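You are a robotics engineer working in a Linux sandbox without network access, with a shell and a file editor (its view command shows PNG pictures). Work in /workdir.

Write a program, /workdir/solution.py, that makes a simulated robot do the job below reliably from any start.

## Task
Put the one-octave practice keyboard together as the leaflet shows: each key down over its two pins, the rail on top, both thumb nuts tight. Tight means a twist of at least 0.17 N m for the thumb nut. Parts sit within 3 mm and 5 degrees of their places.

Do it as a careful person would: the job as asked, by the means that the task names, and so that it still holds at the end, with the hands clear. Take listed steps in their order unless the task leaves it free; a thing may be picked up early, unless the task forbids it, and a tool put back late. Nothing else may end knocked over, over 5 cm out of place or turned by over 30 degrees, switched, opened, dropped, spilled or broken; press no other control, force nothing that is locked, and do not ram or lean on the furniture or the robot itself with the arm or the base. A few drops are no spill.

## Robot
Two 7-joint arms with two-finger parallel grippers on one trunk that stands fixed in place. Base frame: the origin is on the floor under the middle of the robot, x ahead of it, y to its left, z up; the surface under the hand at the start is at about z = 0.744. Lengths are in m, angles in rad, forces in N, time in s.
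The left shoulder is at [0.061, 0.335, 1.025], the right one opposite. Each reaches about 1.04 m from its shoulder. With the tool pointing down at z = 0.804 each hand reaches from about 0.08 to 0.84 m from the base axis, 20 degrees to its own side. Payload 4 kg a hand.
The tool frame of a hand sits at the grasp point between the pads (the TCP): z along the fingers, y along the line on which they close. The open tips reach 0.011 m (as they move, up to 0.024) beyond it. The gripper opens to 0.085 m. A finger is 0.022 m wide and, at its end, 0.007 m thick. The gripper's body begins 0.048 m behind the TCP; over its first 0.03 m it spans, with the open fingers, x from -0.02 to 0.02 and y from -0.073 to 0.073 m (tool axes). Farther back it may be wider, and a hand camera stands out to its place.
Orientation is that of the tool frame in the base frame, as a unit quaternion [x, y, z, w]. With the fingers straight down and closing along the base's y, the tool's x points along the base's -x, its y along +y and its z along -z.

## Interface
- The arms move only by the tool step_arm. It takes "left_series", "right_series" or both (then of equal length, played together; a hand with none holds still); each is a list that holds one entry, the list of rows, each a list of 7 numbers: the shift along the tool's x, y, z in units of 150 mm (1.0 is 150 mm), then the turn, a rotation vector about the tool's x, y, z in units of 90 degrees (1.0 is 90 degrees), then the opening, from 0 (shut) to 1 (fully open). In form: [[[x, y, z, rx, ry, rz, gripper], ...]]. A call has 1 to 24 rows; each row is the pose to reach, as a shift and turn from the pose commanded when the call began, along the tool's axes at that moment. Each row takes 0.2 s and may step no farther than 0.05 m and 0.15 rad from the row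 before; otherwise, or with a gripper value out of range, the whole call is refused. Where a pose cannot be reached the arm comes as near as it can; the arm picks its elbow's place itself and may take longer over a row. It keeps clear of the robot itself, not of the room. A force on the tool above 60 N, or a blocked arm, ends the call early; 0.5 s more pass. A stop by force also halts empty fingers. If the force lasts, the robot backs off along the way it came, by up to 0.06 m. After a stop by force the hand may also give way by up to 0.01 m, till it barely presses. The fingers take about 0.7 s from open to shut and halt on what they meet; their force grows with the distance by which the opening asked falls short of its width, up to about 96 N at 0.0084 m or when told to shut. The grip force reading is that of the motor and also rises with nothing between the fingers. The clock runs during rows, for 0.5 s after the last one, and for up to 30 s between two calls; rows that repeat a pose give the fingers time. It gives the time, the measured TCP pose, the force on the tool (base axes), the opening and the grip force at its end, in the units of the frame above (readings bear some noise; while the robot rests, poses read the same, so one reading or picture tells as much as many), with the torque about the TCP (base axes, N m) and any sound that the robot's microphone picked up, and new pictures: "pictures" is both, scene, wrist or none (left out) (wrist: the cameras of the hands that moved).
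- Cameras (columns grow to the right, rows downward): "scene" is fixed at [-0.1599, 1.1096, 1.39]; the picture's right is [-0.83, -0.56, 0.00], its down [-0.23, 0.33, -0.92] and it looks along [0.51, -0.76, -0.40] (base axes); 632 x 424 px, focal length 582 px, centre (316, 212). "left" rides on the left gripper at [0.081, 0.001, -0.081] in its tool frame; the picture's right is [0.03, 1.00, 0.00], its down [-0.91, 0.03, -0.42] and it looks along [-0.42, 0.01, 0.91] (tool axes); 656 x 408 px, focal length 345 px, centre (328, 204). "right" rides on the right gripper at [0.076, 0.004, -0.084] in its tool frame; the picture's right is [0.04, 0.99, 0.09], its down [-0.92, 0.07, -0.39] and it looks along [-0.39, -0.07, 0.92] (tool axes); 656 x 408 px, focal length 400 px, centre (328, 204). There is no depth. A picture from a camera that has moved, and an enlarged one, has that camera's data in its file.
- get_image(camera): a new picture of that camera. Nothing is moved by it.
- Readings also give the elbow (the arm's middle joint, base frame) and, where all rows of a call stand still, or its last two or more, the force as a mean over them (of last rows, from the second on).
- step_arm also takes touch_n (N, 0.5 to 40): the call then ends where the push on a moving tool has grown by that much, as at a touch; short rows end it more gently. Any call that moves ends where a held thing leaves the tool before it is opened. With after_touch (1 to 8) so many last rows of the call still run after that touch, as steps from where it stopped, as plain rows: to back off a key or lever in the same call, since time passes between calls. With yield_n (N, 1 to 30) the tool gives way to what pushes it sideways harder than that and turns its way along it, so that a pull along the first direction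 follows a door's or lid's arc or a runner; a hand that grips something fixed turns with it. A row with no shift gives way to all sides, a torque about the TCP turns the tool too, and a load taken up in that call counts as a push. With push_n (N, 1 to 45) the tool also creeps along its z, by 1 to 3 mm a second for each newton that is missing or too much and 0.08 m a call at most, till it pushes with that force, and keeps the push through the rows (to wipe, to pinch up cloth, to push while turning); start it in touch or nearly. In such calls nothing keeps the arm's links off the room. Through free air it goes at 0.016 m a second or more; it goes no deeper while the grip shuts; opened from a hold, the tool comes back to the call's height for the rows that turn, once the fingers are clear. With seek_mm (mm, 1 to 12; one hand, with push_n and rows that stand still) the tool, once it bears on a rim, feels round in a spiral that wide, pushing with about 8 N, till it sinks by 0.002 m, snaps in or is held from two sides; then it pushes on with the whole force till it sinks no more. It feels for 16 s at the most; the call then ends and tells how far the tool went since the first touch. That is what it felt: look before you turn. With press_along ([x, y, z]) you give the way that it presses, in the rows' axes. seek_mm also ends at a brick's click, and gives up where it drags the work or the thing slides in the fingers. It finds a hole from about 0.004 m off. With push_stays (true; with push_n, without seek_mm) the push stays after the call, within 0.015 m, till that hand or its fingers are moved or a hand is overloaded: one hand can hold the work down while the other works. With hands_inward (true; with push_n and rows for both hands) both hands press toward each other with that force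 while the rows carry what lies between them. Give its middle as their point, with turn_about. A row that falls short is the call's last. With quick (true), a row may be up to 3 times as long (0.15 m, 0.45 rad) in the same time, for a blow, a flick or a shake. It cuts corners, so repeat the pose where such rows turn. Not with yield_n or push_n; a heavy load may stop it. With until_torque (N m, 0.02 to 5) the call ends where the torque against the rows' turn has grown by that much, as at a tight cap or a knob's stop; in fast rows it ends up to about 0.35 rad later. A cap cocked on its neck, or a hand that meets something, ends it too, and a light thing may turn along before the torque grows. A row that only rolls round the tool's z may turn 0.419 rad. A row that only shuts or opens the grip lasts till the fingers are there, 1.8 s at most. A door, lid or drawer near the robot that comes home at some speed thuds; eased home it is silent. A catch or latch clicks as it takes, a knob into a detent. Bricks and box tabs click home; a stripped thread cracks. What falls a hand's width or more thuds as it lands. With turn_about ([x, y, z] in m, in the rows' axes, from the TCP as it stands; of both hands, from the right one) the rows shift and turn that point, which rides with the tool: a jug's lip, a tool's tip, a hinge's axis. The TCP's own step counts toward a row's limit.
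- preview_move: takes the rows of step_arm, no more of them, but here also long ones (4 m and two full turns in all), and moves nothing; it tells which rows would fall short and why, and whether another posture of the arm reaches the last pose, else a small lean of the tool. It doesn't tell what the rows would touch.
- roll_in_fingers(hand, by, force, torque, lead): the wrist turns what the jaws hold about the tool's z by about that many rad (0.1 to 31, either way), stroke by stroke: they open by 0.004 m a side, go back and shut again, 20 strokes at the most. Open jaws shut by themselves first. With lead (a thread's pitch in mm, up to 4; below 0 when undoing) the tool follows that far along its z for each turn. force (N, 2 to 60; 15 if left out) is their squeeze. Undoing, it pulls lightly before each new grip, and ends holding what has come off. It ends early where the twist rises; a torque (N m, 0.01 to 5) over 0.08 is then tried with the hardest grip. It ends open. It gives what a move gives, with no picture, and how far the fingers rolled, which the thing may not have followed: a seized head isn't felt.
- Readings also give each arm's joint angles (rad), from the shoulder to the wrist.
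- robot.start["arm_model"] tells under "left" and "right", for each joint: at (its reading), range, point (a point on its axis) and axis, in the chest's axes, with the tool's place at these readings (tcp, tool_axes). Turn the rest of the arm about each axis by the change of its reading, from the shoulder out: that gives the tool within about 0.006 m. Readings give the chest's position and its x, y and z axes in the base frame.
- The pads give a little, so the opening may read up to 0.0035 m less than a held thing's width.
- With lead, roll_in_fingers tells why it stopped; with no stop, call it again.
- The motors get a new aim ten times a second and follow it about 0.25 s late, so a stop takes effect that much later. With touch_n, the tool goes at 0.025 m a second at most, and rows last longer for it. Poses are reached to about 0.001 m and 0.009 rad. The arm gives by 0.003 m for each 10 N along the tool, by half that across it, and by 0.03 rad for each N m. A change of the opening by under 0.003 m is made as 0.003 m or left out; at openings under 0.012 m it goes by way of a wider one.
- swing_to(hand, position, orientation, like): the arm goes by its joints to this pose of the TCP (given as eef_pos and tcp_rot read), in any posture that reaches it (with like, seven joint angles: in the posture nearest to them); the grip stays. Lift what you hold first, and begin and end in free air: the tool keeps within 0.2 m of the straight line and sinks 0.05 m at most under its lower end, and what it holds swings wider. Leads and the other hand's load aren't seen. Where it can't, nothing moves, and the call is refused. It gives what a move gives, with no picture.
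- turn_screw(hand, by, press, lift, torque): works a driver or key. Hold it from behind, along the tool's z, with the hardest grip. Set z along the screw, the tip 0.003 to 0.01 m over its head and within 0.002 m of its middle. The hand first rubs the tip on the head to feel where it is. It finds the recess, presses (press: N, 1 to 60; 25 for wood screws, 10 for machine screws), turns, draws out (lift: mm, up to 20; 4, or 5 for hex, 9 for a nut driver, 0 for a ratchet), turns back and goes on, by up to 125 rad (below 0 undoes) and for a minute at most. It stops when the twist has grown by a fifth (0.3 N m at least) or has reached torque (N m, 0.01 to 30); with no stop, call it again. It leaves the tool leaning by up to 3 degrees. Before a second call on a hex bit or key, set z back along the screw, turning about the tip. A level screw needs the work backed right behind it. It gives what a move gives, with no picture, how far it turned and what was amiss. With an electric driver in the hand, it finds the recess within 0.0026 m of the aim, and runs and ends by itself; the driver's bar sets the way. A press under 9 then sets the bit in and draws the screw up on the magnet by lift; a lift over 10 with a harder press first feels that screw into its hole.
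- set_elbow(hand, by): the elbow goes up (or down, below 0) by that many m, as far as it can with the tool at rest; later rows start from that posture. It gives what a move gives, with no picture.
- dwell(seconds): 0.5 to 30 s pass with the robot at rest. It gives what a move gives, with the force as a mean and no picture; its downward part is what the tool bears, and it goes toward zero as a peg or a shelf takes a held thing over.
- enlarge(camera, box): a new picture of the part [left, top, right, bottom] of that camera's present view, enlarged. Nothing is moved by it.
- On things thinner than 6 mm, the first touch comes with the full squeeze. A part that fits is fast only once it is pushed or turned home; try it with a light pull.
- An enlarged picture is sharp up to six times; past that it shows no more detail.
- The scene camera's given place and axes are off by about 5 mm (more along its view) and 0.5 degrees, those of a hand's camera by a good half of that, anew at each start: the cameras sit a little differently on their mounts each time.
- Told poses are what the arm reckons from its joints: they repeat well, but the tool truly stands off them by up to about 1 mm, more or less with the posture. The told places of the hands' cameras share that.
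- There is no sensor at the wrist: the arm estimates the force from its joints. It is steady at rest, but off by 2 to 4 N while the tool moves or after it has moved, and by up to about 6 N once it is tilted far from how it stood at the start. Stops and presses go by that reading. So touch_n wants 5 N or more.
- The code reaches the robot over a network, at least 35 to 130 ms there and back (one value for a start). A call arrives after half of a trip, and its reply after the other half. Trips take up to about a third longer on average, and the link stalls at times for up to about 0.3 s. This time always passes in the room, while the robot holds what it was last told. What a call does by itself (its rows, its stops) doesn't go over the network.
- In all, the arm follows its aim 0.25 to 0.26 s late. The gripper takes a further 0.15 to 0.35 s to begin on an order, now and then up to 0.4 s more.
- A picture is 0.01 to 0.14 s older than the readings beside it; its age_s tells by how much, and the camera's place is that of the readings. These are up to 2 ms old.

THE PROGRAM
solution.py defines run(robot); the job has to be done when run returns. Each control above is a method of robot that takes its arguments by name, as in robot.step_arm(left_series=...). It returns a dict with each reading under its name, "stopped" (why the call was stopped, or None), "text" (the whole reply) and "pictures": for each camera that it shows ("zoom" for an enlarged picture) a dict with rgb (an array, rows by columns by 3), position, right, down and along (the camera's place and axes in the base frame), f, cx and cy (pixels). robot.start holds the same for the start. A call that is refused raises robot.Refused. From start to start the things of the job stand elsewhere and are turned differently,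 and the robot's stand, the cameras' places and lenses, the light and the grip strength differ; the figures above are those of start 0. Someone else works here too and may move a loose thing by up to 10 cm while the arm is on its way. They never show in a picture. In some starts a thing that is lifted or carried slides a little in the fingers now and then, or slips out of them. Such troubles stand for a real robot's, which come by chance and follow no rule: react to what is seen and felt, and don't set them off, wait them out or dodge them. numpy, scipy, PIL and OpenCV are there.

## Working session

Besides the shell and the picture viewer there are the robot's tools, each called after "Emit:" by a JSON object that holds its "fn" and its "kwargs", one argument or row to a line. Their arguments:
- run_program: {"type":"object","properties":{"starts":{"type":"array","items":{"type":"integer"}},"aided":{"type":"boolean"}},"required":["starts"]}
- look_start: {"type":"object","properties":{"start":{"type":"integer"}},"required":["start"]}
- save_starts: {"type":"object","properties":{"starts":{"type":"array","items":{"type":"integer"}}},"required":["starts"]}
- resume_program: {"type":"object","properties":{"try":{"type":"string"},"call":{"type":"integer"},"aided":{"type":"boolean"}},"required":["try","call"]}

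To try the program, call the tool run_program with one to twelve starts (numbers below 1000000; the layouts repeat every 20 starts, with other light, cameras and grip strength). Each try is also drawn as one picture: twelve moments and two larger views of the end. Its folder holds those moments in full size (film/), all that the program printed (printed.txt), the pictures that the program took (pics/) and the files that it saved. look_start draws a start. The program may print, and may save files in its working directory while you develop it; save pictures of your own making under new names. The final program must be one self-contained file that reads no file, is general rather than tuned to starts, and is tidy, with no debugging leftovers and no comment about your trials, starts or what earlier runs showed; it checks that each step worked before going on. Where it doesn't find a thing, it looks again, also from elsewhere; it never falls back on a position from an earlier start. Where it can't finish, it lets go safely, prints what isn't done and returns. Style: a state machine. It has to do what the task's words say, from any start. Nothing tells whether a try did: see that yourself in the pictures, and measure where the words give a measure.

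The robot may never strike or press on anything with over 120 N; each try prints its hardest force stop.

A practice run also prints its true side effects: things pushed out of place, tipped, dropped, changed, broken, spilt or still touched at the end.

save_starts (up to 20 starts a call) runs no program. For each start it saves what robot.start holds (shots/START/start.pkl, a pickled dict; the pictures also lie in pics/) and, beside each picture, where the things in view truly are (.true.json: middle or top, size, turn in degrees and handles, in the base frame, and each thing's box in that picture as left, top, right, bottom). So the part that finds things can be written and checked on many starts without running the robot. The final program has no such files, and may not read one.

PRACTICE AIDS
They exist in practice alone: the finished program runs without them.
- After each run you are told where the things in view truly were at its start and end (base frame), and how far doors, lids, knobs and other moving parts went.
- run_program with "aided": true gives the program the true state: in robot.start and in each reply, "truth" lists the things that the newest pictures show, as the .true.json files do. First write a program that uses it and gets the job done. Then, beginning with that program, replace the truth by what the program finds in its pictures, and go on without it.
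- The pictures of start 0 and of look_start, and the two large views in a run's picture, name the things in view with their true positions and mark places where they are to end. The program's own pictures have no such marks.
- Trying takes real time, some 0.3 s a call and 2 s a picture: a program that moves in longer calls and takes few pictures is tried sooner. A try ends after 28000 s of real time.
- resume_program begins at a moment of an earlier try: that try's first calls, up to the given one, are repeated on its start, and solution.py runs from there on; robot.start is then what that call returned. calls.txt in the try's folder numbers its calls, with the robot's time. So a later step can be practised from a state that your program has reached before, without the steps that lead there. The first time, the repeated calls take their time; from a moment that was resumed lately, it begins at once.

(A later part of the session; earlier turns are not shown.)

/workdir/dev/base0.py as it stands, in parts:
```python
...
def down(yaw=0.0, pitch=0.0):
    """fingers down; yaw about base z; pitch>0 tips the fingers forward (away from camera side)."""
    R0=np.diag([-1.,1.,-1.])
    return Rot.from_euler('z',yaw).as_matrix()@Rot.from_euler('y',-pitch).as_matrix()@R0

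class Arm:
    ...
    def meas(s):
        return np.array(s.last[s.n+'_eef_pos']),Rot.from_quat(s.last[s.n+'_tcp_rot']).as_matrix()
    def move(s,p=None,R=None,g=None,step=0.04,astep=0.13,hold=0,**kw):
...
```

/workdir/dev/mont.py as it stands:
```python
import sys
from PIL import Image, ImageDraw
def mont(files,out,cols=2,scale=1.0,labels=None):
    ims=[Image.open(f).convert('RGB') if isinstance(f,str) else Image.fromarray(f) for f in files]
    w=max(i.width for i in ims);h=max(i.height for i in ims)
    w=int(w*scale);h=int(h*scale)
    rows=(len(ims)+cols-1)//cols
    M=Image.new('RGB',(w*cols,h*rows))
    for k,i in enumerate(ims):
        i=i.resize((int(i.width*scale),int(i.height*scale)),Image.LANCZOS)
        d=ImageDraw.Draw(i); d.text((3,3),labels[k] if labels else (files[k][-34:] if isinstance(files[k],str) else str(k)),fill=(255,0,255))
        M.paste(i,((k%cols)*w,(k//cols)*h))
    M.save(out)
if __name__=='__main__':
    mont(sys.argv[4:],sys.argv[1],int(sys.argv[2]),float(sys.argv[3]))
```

View /workdir/pics/a.png

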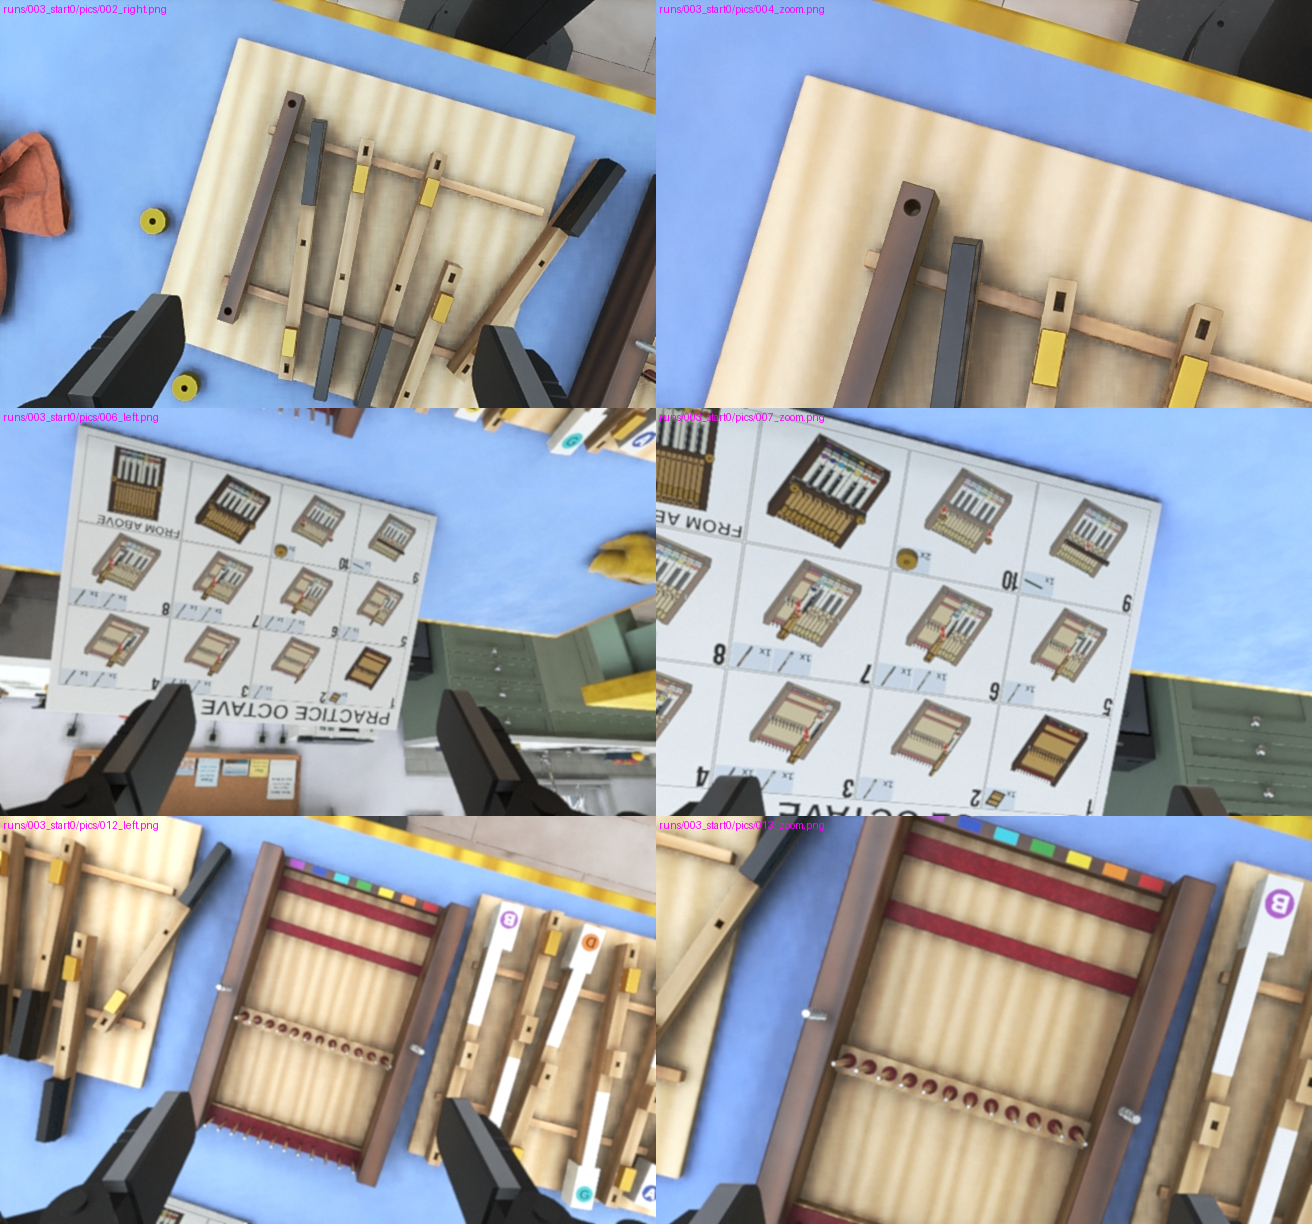

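Emit:
{"fn": "save_starts", "kwargs": {
  "starts": [20,21,22,23,25,26,32,33,34,40,42,45,46,52,53]
}}

```text
shots/20: start.pkl, pics/000_scene.true.json, pics/000_right.true.json, pics/000_left.true.json
shots/21: start.pkl, pics/000_scene.true.json, pics/000_right.true.json, pics/000_left.true.json
shots/22: start.pkl, pics/000_scene.true.json, pics/000_right.true.json, pics/000_left.true.json
shots/23: start.pkl, pics/000_scene.true.json, pics/000_right.true.json, pics/000_left.true.json
shots/25: start.pkl, pics/000_scene.true.json, pics/000_right.true.json, pics/000_left.true.json
shots/26: start.pkl, pics/000_scene.true.json, pics/000_right.true.json, pics/000_left.true.json
shots/32: start.pkl, pics/000_scene.true.json, pics/000_right.true.json, pics/000_left.true.json
shots/33: start.pkl, pics/000_scene.true.json, pics/000_right.true.json, pics/000_left.true.json
shots/34: start.pkl, pics/000_scene.true.json, pics/000_right.true.json, pics/000_left.true.json
shots/40: start.pkl, pics/000_scene.true.json, pics/000_right.true.json, pics/000_left.true.json
shots/42: start.pkl, pics/000_scene.true.json, pics/000_right.true.json, pics/000_left.true.json
shots/45: start.pkl, pics/000_scene.true.json, pics/000_right.true.json, pics/000_left.true.json
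shots/46: start.pkl, pics/000_scene.true.json, pics/000_right.true.json, pics/000_left.true.json
shots/52: start.pkl, pics/000_scene.true.json, pics/000_right.true.json, pics/000_left.true.json
shots/53: start.pkl, pics/000_scene.true.json, pics/000_right.true.json, pics/000_left.true.json
```

```bash
cd /workdir; cat > dev/lay.py <<'E'
import json,sys
def things(s):
    T={}
    for c in ('scene','right','left'):
        for t in json.load(open(f'shots/{s}/pics/000_{c}.true.json'))['things']:
            T[(t['name'],tuple(t['centre']))]=t
    return list(T.values())
if __name__=='__main__':
  for s in sys.argv[1:]:
    T=things(s)
    print('--',s,len(T))
    for n in ['keyboard frame','white key','black key','key rail','thumb nut']:
        ts=[t for t in T if t['name']==n]
        if ts: print('  ',n[:5],ts[0]['size'] if n[:4]=='keyb' else '',' '.join(f"({t['centre'][0]:.2f},{t['centre'][1]:.2f},{t['yaw']:.0f}"+(f",T{t['tilt']}" if t['tilt'] else '')+")" for t in ts))
E
python3 dev/lay.py 20 40 22 42 25 26 32 33
cat dev/base0.py > solution.py; cat >> solution.py <<'E'
def run(robot):
    L=Arm(robot,'left');Rr=Arm(robot,'right')
    out={}
    def shot(a,tag,boxes=()):
        r=robot.get_image(camera=a.n);out[tag]=r
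        for i,b in enumerate(boxes):
            r=robot.enlarge(camera=a.n,box=b);out[f'{tag}_{i}']=r
        return r
    print(L.move([0.45,0.4,1.05],down(0,0))['text'])
    Rr.move([0.58,-0.05,1.05],down(-0.3,0.7))
    shot(Rr,'leaf',[[x,y,x+200,y+125] for y in (0,110,220) for x in (140,330)])
    pickle.dump(out,open('out.pkl','wb'))
E
```

```text
-- 20 16
   keybo [0.201, 0.28, 0.071] (0.52,0.02,-106)
   white  (0.58,0.50,-106) (0.56,0.24,-106) (0.54,0.20,77) (0.57,0.34,-103) (0.57,0.30,83) (0.58,0.39,71) (0.54,0.17,-103)
   black  (0.45,-0.14,-122,T14) (0.56,-0.24,76,T6) (0.47,-0.25,77) (0.46,-0.30,84) (0.45,-0.34,-93)
   key r  (0.42,-0.37,-13)
   thumb  (0.58,-0.43,125) (0.44,-0.47,134)
-- 40 16
   keybo [0.201, 0.28, 0.071] (0.52,0.02,-106)
   white  (0.58,0.50,-106) (0.56,0.24,-106) (0.54,0.20,77) (0.57,0.34,-103) (0.57,0.30,83) (0.58,0.39,71) (0.54,0.17,-103)
   black  (0.46,-0.13,151,T90) (0.56,-0.24,76,T6) (0.47,-0.25,77) (0.46,-0.30,84) (0.45,-0.34,-93)
   key r  (0.42,-0.37,-13)
   thumb  (0.58,-0.43,125) (0.44,-0.47,134)
-- 22 16
   keybo [0.202, 0.281, 0.072] (0.52,0.03,-88)
   white  (0.55,0.52,99) (0.43,0.27,94) (0.48,0.19,-85) (0.47,0.23,-92) (0.47,0.37,-86) (0.47,0.41,-89) (0.47,0.32,-92)
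   black  (0.46,-0.10,97,T114) (0.50,-0.18,97) (0.52,-0.35,-75) (0.51,-0.25,-85) (0.52,-0.31,100)
   key r  (0.53,-0.21,9,T3)
   thumb  (0.38,-0.42,14) (0.63,-0.39,160)
-- 42 16
   keybo [0.202, 0.281, 0.072] (0.52,0.03,-88)
   white  (0.55,0.52,99) (0.43,0.27,94) (0.48,0.19,-85) (0.47,0.23,-92) (0.47,0.37,-86) (0.47,0.41,-89) (0.47,0.32,-92)
   black  (0.46,-0.09,95,T178) (0.50,-0.18,97) (0.52,-0.35,-75) (0.51,-0.25,-85) (0.52,-0.31,100)
   key r  (0.53,-0.21,9,T3)
   thumb  (0.38,-0.42,14) (0.63,-0.39,160)
-- 25 16
   keybo [0.194, 0.271, 0.069] (0.48,0.18,-68)
   white  (0.32,0.65,-90) (0.42,0.31,-60,T5) (0.43,0.43,107) (0.40,0.50,-78) (0.43,0.38,-78) (0.39,0.55,-78) (0.41,0.47,104)
   black  (0.47,0.06,114,T90) (0.54,0.04,122,T4) (0.53,-0.04,106) (0.55,-0.10,103) (0.55,-0.14,109)
   key r  (0.56,-0.19,-152)
   thumb  (0.68,-0.32,-63) (0.61,-0.27,131)
-- 26 16
   keybo [0.195, 0.272, 0.069] (0.47,0.14,-81)
   white  (0.37,0.43,99) (0.36,0.54,108) (0.39,0.29,-81) (0.38,0.38,-84) (0.36,0.50,104) (0.37,0.47,103) (0.38,0.33,-78)
   black  (0.49,-0.06,-72) (0.47,-0.10,102) (0.49,-0.14,113) (0.52,-0.17,110) (0.53,-0.22,107)
   key r  (0.53,-0.27,18)
   thumb  (0.69,-0.22,-64) (0.57,-0.34,-162,T90)
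-- 32 16
   keybo [0.195, 0.272, 0.069] (0.51,0.11,-73)
   white  (0.39,0.64,-14,T90) (0.43,0.39,97) (0.52,0.27,94,T3) (0.44,0.32,-82) (0.42,0.43,-81) (0.44,0.36,-83) (0.41,0.49,111)
   black  (0.55,-0.06,-108,T3) (0.65,-0.39,97) (0.57,-0.13,100) (0.58,-0.15,101) (0.60,-0.21,103)
   key r  (0.57,-0.26,-176)
   thumb  (0.53,-0.33,-57) (0.69,-0.33,-72)
-- 33 16
   keybo [0.206, 0.288, 0.073] (0.57,0.09,-82)
   white  (0.51,0.59,10,T90) (0.49,0.46,93) (0.51,0.35,97) (0.49,0.50,93) (0.50,0.30,95) (0.49,0.41,93) (0.50,0.27,-84)
   black  (0.57,-0.04,104) (0.58,-0.11,92) (0.59,-0.27,104) (0.59,-0.19,105) (0.57,-0.24,104)
   key r  (0.57,-0.14,-179)
   thumb  (0.46,-0.41,23) (0.67,-0.36,36)
```

Emit:
{"fn": "run_program", "kwargs": {
  "starts": [0],
  "aided": true
}}

```text
start 0: the program ran to its end; ended at 5 s after 9 calls; force stops 0; side effects: none; picture: runs/005_start0/film.png
truly, at the start (base frame, m): keyboard frame middle [0.524, 0.017, 0.779], turned -106.0 degrees; white key middle [0.582, 0.502, 0.756], turned -106.0 degrees; white key middle [0.555, 0.238, 0.771], turned -106.0 degrees; white key middle [0.543, 0.204, 0.771], turned 77.0 degrees; white key middle [0.573, 0.336, 0.771], turned -103.0 degrees; white key middle [0.574, 0.297, 0.771], turned 83.0 degrees; white key middle [0.576, 0.387, 0.771], turned 71.0 degrees; white key middle [0.538, 0.166, 0.771], turned -103.0 degrees; black key middle [0.45, -0.141, 0.766], turned -123.0 degrees; black key middle [0.556, -0.238, 0.769], turned 76.0 degrees; black key middle [0.468, -0.252, 0.772], turned 77.0 degrees; black key middle [0.463, -0.299, 0.772], turned 84.0 degrees; black key middle [0.449, -0.334, 0.772], turned -93.0 degrees; key rail middle [0.417, -0.372,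 0.768], turned -13.0 degrees; thumb nut middle [0.582, -0.433, 0.751], turned 125.0 degrees; thumb nut middle [0.436, -0.473, 0.751], turned 134.0 degrees
truly, at the end (base frame, m): keyboard frame middle [0.524, 0.017, 0.779], turned -106.0 degrees; white key middle [0.582, 0.502, 0.756], turned -106.0 degrees; white key middle [0.555, 0.238, 0.771], turned -106.0 degrees; white key middle [0.543, 0.204, 0.771], turned 77.0 degrees; white key middle [0.573, 0.336, 0.771], turned -103.0 degrees; white key middle [0.574, 0.297, 0.771], turned 83.0 degrees; white key middle [0.576, 0.387, 0.771], turned 71.0 degrees; white key middle [0.538, 0.166, 0.771], turned -103.0 degrees; black key middle [0.45, -0.141, 0.766], turned -123.0 degrees; black key middle [0.556, -0.238, 0.769], turned 76.0 degrees; black key middle [0.468, -0.252, 0.772], turned 77.0 degrees; black key middle [0.463, -0.299, 0.772], turned 84.0 degrees; black key middle [0.449, -0.334, 0.772], turned -93.0 degrees; key rail middle [0.417, -0.372, 0.768], turned -13.0 degrees; thumb nut middle [0.582, -0.433, 0.751], turned 125.0 degrees; thumb nut middle [0.436, -0.473, 0.751], turned 134.0 degrees
left err [0.3 0.5 0.2] [-0.002  0.     0.   ] F [2.1, -1.1, -0.9] gap 0.0851 q [-0.824, 0.33, -0.874, 1.574, 0.257, 1.358, 3.063]
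time_s: 2.5
left_eef_pos: [0.4503, 0.4005, 1.0502]
left_tcp_rot: [0.0, 1.0, -0.001, 0.0]
left_contact_force: [2.1, -1.1, -0.9]
left_ft_torque: [0.19, 0.31, -0.04]
left_finger_gap: 0.0851
left_finger_force: 0.1
left_joint angles: [-0.824, 0.33, -0.874, 1.574, 0.257, 1.358, 3.063]
left_elbow: [0.1439, 0.4321, 1.425]
right_eef_pos: [0.4182, -0.1917, 1.0695]
right_tcp_rot: [-0.001, 1.0, 0.0, 0.0]
right_contact_force: [-0.2, 0.1, -0.1]
right_ft_torque: [-0.03, -0.02, -0.07]
right_finger_gap: 0.0851
right_finger_force: 0.0
right_joint angles: [-0.367, 0.309, -0.984, 1.56, 0.26, 1.412, 2.506]
right_elbow: [0.172, -0.3821, 1.4269]
left joints allow a turn about the tool's z of: [0.873, -6.283]
chest position: [0.0001, 0.0, 1.0249]
chest axes: [[1.0, 0.0001, 0.0], [-0.0001, 1.0, 0.0], [0.0, 0.0, 1.0]]
right err [-0.4  0.3  0.1] [-0.0004  0.0086  0.0001] F [-2.1, -2.3, -0.6] gap 0.0851 q [0.405, 0.525, -0.623, 1.484, 1.056, 1.189, 1.501]
```

```bash
cd /workdir; python3 - <<'E'
import pickle,sys,numpy as np
sys.path.insert(0,'dev')
from mont import mont
o=pickle.load(open('runs/005_start0/out.pkl','rb'))
ims=[np.ascontiguousarray(o[f'leaf_{i}']['pictures']['zoom']['rgb'][::-1,::-1]) for i in range(5,-1,-1)]
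mont(ims,'pics/a.png',2)
E
```

```text
(no output)
```

View /workdir/pics/a.png

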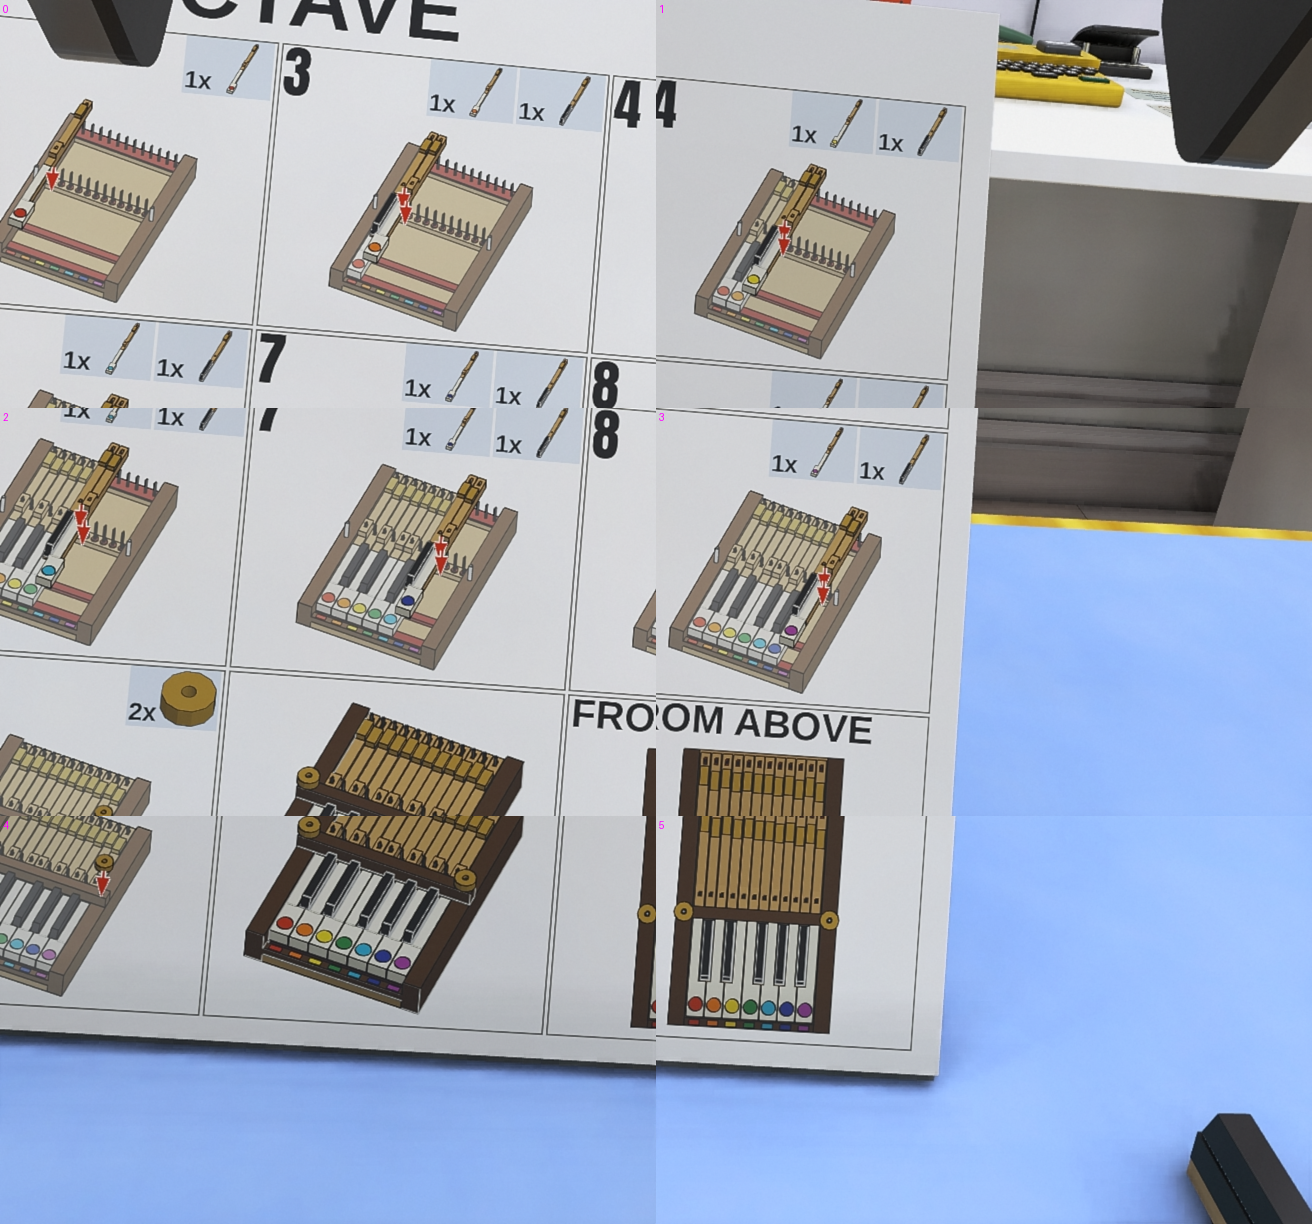

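```bash
cd /workdir; python3 -c "import cv2,scipy,numpy;print(cv2.__version__,scipy.__version__,numpy.__version__)"; free -g | head -2; which gcc g++ cc
cat >> dev/base0.py <<'E'

def fk(model,q):
    R=np.eye(3);t=np.zeros(3);ax=[];pt=[]
    for a,p,d in zip(model['axis'],model['point'],np.array(q)-model['at']):
        a=np.array(a)/np.linalg.norm(a);p=np.array(p)
        ax.append(R@a);pt.append(R@p+t)
        Q=Rot.from_rotvec(a*d).as_matrix()
        t=t+R@(p-Q@p);R=R@Q
    p=R@np.array(model['tcp'])+t
    ax=np.array(ax);pt=np.array(pt)
    J=np.vstack([np.cross(ax,p-pt).T,ax.T])
    return p,R@np.array(model['tool_axes']).T,J,pt

def cam_in_tool(robot,n):
    s=robot.start;c=s['pictures'][n]
    R=Rot.from_quat(s[n+'_tcp_rot']).as_matrix()
    return R.T@(c['position']-np.array(s[n+'_eef_pos'])),R.T@np.array([c['right'],c['down'],c['along']]).T

def aim(robot,n,target,dist,R,row=150):
    t,C=cam_in_tool(robot,n);f=robot.start['pictures'][n]['f']
    d=C@np.array([0,(row-204)/f,1]);d/=np.linalg.norm(d)
    return np.array(target)-R@(t+d*dist)

def swing(a,p,R):
    try:
        t0=a.last['time_s']
        a.last=a.r.swing_to(hand=a.n,position=[float(x) for x in p],orientation=[float(x) for x in Rot.from_matrix(R).as_quat()])
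    except a.r.Refused as e:
        print('REFUSED',a.n,np.round(p,3),e);return False
    a.p=np.array(p);a.R=R
    mp,mR=a.meas()
    print('swing',a.n,a.last['time_s'],np.round((mp-a.p)*1000,1),a.last[a.n+'_joint angles'],a.last['stopped'])
    return True
E
cat dev/base0.py > solution.py; cat >> solution.py <<'E'
def run(robot):
    L=Arm(robot,'left');Rr=Arm(robot,'right')
    out={}
    def shot(a,tag,boxes=(),full=True):
        robot.dwell(seconds=0.5)
        if full:
            r=robot.get_image(camera=a.n);out[tag]=r['pictures'][a.n]
        for i,b in enumerate(boxes):
            r=robot.enlarge(camera=a.n,box=b);out[f'{tag}_{i}']=r['pictures']['zoom']
    def view(a,tag,target,dist,yaw,pitch,boxes=()):
        R=down(np.radians(yaw),pitch);p=aim(robot,a.n,target,dist,R)
        a.move([a.p[0],a.p[1],max(a.p[2],1.0)])
        if swing(a,[p[0],p[1],max(p[2],1.0)],R):
            a.move([p[0],p[1],max(p[2],0.86)])
            shot(a,tag,boxes)
    swing(L,[0.3,0.65,1.05],down(1.5,0))
    F=np.array([0.524,0.017,0.77]);u=np.array([np.cos(np.radians(-16)),np.sin(np.radians(-16)),0])
    Z=[[164,50,492,254]]
    view(Rr,'f0',F,0.3,-106,-0.25,Z)
    view(Rr,'f1',F,0.3,74,0.45,Z)
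    view(Rr,'f2',F+0.04*u,0.27,-16,0.7,Z)
    view(Rr,'f3',F+0.08*u,0.21,164,0.0,Z)
    view(Rr,'f4',F-0.06*u,0.23,164,0.4,Z)
    view(Rr,'f5',F+0.08*u,0.22,74,0.6,Z)
    W=[0.55,0.25,0.77]
    view(Rr,'w0',W,0.3,74,-0.25,Z)
    view(Rr,'w1',[0.54,0.19,0.77],0.26,74,0.6,[[0,50,328,254],[328,50,656,254]])
    view(Rr,'w2',[0.57,0.35,0.77],0.26,74,0.1)
    view(Rr,'w3',[0.58,0.5,0.76],0.26,74,0.6,[[0,50,328,254],[328,50,656,254]])
    B=[0.45,-0.33,0.77]
    view(Rr,'b0',B,0.22,80,-0.25,Z)
    view(Rr,'b1',B,0.24,80,0.6,[[0,50,328,254],[328,50,656,254]])
    view(Rr,'b2',[0.46,-0.28,0.77],0.24,-100,0.6,[[0,50,328,254],[328,50,656,254]])
    view(Rr,'n0',[0.436,-0.473,0.751],0.22,-100,0.5,[[268,112,388,188]])
    view(Rr,'n1',[0.436,-0.473,0.751],0.22,-100,-0.25,[[268,112,388,188]])
    # the left gripper seen from the right camera
    Rr.move([Rr.p[0],Rr.p[1],1.05])
    swing(L,[0.45,0.2,1.0],down(np.pi/2*3,0))
    R=down(np.pi/2,1.3)
    swing(Rr,aim(robot,'right',[0.45,0.2,1.04],0.33,R),R)
    for g in (0.085,0.04,0.024,0.012,0):
        L.move(g=g,hold=4);shot(Rr,f'g{g}',[[128,25,528,275]],full=False)
    swing(L,[0.45,0.2,1.0],down(np.pi,0));shot(Rr,'gside',[[128,25,528,275]])
    pickle.dump(out,open('out.pkl','wb'))
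E
```

```text
4.12.0 1.16.1 2.3.5
               total        used        free      shared  buff/cache   available
Mem:               3           0           3           0           0           3which: no gcc in (/usr/local/sbin:/usr/local/bin:/usr/sbin:/usr/bin:/sbin:/bin)
which: no g++ in (/usr/local/sbin:/usr/local/bin:/usr/sbin:/usr/bin:/sbin:/bin)
which: no cc in (/usr/local/sbin:/usr/local/bin:/usr/sbin:/usr/bin:/sbin:/bin)
```

Emit:
{"fn": "run_program", "kwargs": {
  "starts": [0],
  "aided": true
}}

```text
start 0: the program ran to its end; ended at 156 s after 104 calls; force stops 0; side effects: none; picture: runs/006_start0/film.png
truly, at the start (base frame, m): keyboard frame middle [0.524, 0.017, 0.779], turned -106.0 degrees; white key middle [0.582, 0.502, 0.756], turned -106.0 degrees; white key middle [0.555, 0.238, 0.771], turned -106.0 degrees; white key middle [0.543, 0.204, 0.771], turned 77.0 degrees; white key middle [0.573, 0.336, 0.771], turned -103.0 degrees; white key middle [0.574, 0.297, 0.771], turned 83.0 degrees; white key middle [0.576, 0.387, 0.771], turned 71.0 degrees; white key middle [0.538, 0.166, 0.771], turned -103.0 degrees; black key middle [0.45, -0.141, 0.766], turned -123.0 degrees; black key middle [0.556, -0.238, 0.769], turned 76.0 degrees; black key middle [0.468, -0.252, 0.772], turned 77.0 degrees; black key middle [0.463, -0.299, 0.772], turned 84.0 degrees; black key middle [0.449, -0.334, 0.772], turned -93.0 degrees; key rail middle [0.417, -0.372, 0.768], turned -13.0 degrees; thumb nut middle [0.582, -0.433, 0.751], turned 125.0 degrees; thumb nut middle [0.436, -0.473, 0.751], turned 134.0 degrees
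truly, at the end (base frame, m): keyboard frame middle [0.524, 0.017, 0.779], turned -106.0 degrees; white key middle [0.582, 0.502, 0.756], turned -106.0 degrees; white key middle [0.555, 0.238, 0.771], turned -106.0 degrees; white key middle [0.543, 0.204, 0.771], turned 77.0 degrees; white key middle [0.573, 0.336, 0.771], turned -103.0 degrees; white key middle [0.574, 0.297, 0.771], turned 83.0 degrees; white key middle [0.576, 0.387, 0.771], turned 71.0 degrees; white key middle [0.538, 0.166, 0.771], turned -103.0 degrees; black key middle [0.45, -0.141, 0.766], turned -123.0 degrees; black key middle [0.556, -0.238, 0.769], turned 76.0 degrees; black key middle [0.468, -0.252, 0.772], turned 77.0 degrees; black key middle [0.463, -0.299, 0.772], turned 84.0 degrees; black key middle [0.449, -0.334, 0.772], turned -93.0 degrees; key rail middle [0.417, -0.372, 0.768], turned -13.0 degrees; thumb nut middle [0.582, -0.433, 0.751], turned 125.0 degrees; white key board middle [0.563, 0.293, 0.751], turned -103.0 degrees
] [ 0.0007 -0.0011 -0.0038] F [-2.6, -0.7, 0.3] gap 0.0851 q [0.867, 0.367, 0.78, 1.689, -0.016, 1.258, -1.855]
swing right 83.9 [-0.2  0.3  0.7] [-0.237, 0.367, 0.532, 1.791, -0.67, 1.459, -0.745] None
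right err [ 0.33 -0.01  0.34] [0.0029 0.0027 0.002 ] F [-0.9, -2.2, 0.3] gap 0.0851 q [-0.29, 0.541, 0.483, 1.932, -0.782, 1.246, -0.527]
right err [ 0.03 -0.41 -0.8 ] [0.001  0.0019 0.0003] F [-2.2, -1.4, 0.3] gap 0.0851 q [-0.25, 0.368, 0.518, 1.794, -0.67, 1.452, -0.745]
swing right 93.5 [0.5 0.8 0.1] [0.585, 0.63, 0.042, 1.292, 0.41, 1.634, 0.787] None
right err [-0.13 -0.29 -0.76] [0.0007 0.0028 0.0017] F [-1.1, -0.5, 1.5] gap 0.0851 q [0.583, 0.747, 0.035, 1.435, 0.419, 1.401, 0.682]
right err [ 0.47 -0.29 -0.1 ] [0.0051 0.0015 0.0035] F [-0.5, 1.5, -0.8] gap 0.0851 q [0.593, 0.63, 0.059, 1.295, 0.405, 1.628, 0.799]
swing right 99.4 [ 0.2 -0.4  0.4] [0.188, 0.358, 0.112, 1.7, 0.469, 1.253, 1.131] None
right err [-0.2   0.2   0.58] [-0.0007 -0.0011  0.0038] F [-0.7, 2.0, -1.3] gap 0.0851 q [0.194, 0.553, 0.126, 1.883, 0.538, 0.918, 0.939]
right err [ 0.4  0.  -0.6] [-0.0035 -0.0009  0.0039] F [-0.9, 0.8, 1.0] gap 0.0851 q [0.173, 0.36, 0.093, 1.702, 0.476, 1.255, 1.124]
swing right 108.3 [ 0.3  0.2 -0.4] [-0.726, 0.405, -0.136, 1.539, -0.182, 1.311, 2.053] None
right err [ 0.62 -0.38  0.3 ] [-0.0009  0.0002  0.0033] F [-0.8, -1.2, 0.2] gap 0.0851 q [-0.731, 0.567, -0.145, 1.742, -0.183, 0.949, 2.117]
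right err [ 0.42  0.52 -0.8 ] [-0.0009  0.0002  0.0033] F [-0.7, -1.3, -0.1] gap 0.0851 q [-0.737, 0.37, -0.154, 1.424, -0.175, 1.454, 2.018]
swing left 126.5 [0.2 0.1 0.3] [1.037, 0.398, 1.018, 1.691, -0.356, 1.253, -1.513] None
swing right 135.2 [-0.  -0.2 -0.9] [-0.164, 0.415, -0.225, 2.032, -1.361, 1.272, -0.738] None
left err [0.3 0.2 0.4] [-0.0014  0.0014  0.0028] F [1.3, 1.1, 0.2] gap 0.0851 q [1.037, 0.398, 1.016, 1.691, -0.356, 1.253, -1.513]
left err [0.3 0.2 0.4] [-0.0014  0.0014  0.0028] F [1.2, 1.1, 0.2] gap 0.0403 q [1.037, 0.398, 1.016, 1.691, -0.356, 1.253, -1.513]
left err [0.3 0.2 0.4] [-0.0014  0.0014  0.0028] F [1.2, 1.1, 0.2] gap 0.0244 q [1.037, 0.398, 1.016, 1.691, -0.356, 1.253, -1.513]
left err [0.3 0.2 0.4] [-0.0014  0.0014  0.0028] F [1.2, 1.0, 0.2] gap 0.0126 q [1.037, 0.398, 1.016, 1.691, -0.356, 1.253, -1.513]
left err [0.3 0.2 0.4] [-0.0014  0.0014  0.0028] F [1.2, 1.1, 0.2] gap 0.0 q [1.037, 0.398, 1.016, 1.691, -0.356, 1.253, -1.513]
swing left 154.8 [ 0.1  1.  -0.3] [0.272, 0.293, -0.059, 1.665, 0.017, 1.187, -0.337] None
```

```bash
cd /workdir; grep -i -E "REFUSED|STOP" runs/006_start0/printed.txt; python3 - <<'E'
import pickle,sys,numpy as np
sys.path.insert(0,'dev')
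from mont import mont
o=pickle.load(open('runs/006_start0/out.pkl','rb'))
print(list(o))
for out,ks in (('a',['f0_0','f1','f2','f3_0','f4','f5_0']),('b',['w0_0','w1_0','w1_1','w3','b1','b2_0']),('c',['n0_0','n1_0','g0.04_0','g0.012_0','gside_0','gside'])):
    ks=[k for k in ks if k in o]
    mont([o[k]['rgb'] for k in ks],f'pics/{out}.png',2,1.0 if out!='c' else .75,labels=ks)
E
```

```text
REFUSED right [0.543 0.301 1.   ] it found no way there; nothing moved
REFUSED right [0.551 0.345 1.   ] it found no way there; nothing moved
REFUSED right [0.539 0.42  1.   ] it found no way there; nothing moved
['f0', 'f0_0', 'f1', 'f1_0', 'f2', 'f2_0', 'f3', 'f3_0', 'f4', 'f4_0', 'f5', 'f5_0', 'w1', 'w1_0', 'w1_1', 'b0', 'b0_0', 'b1', 'b1_0', 'b1_1', 'b2', 'b2_0', 'b2_1', 'n0', 'n0_0', 'n1', 'n1_0', 'g0.085_0', 'g0.04_0', 'g0.024_0', 'g0.012_0', 'g0_0', 'gside', 'gside_0']
```

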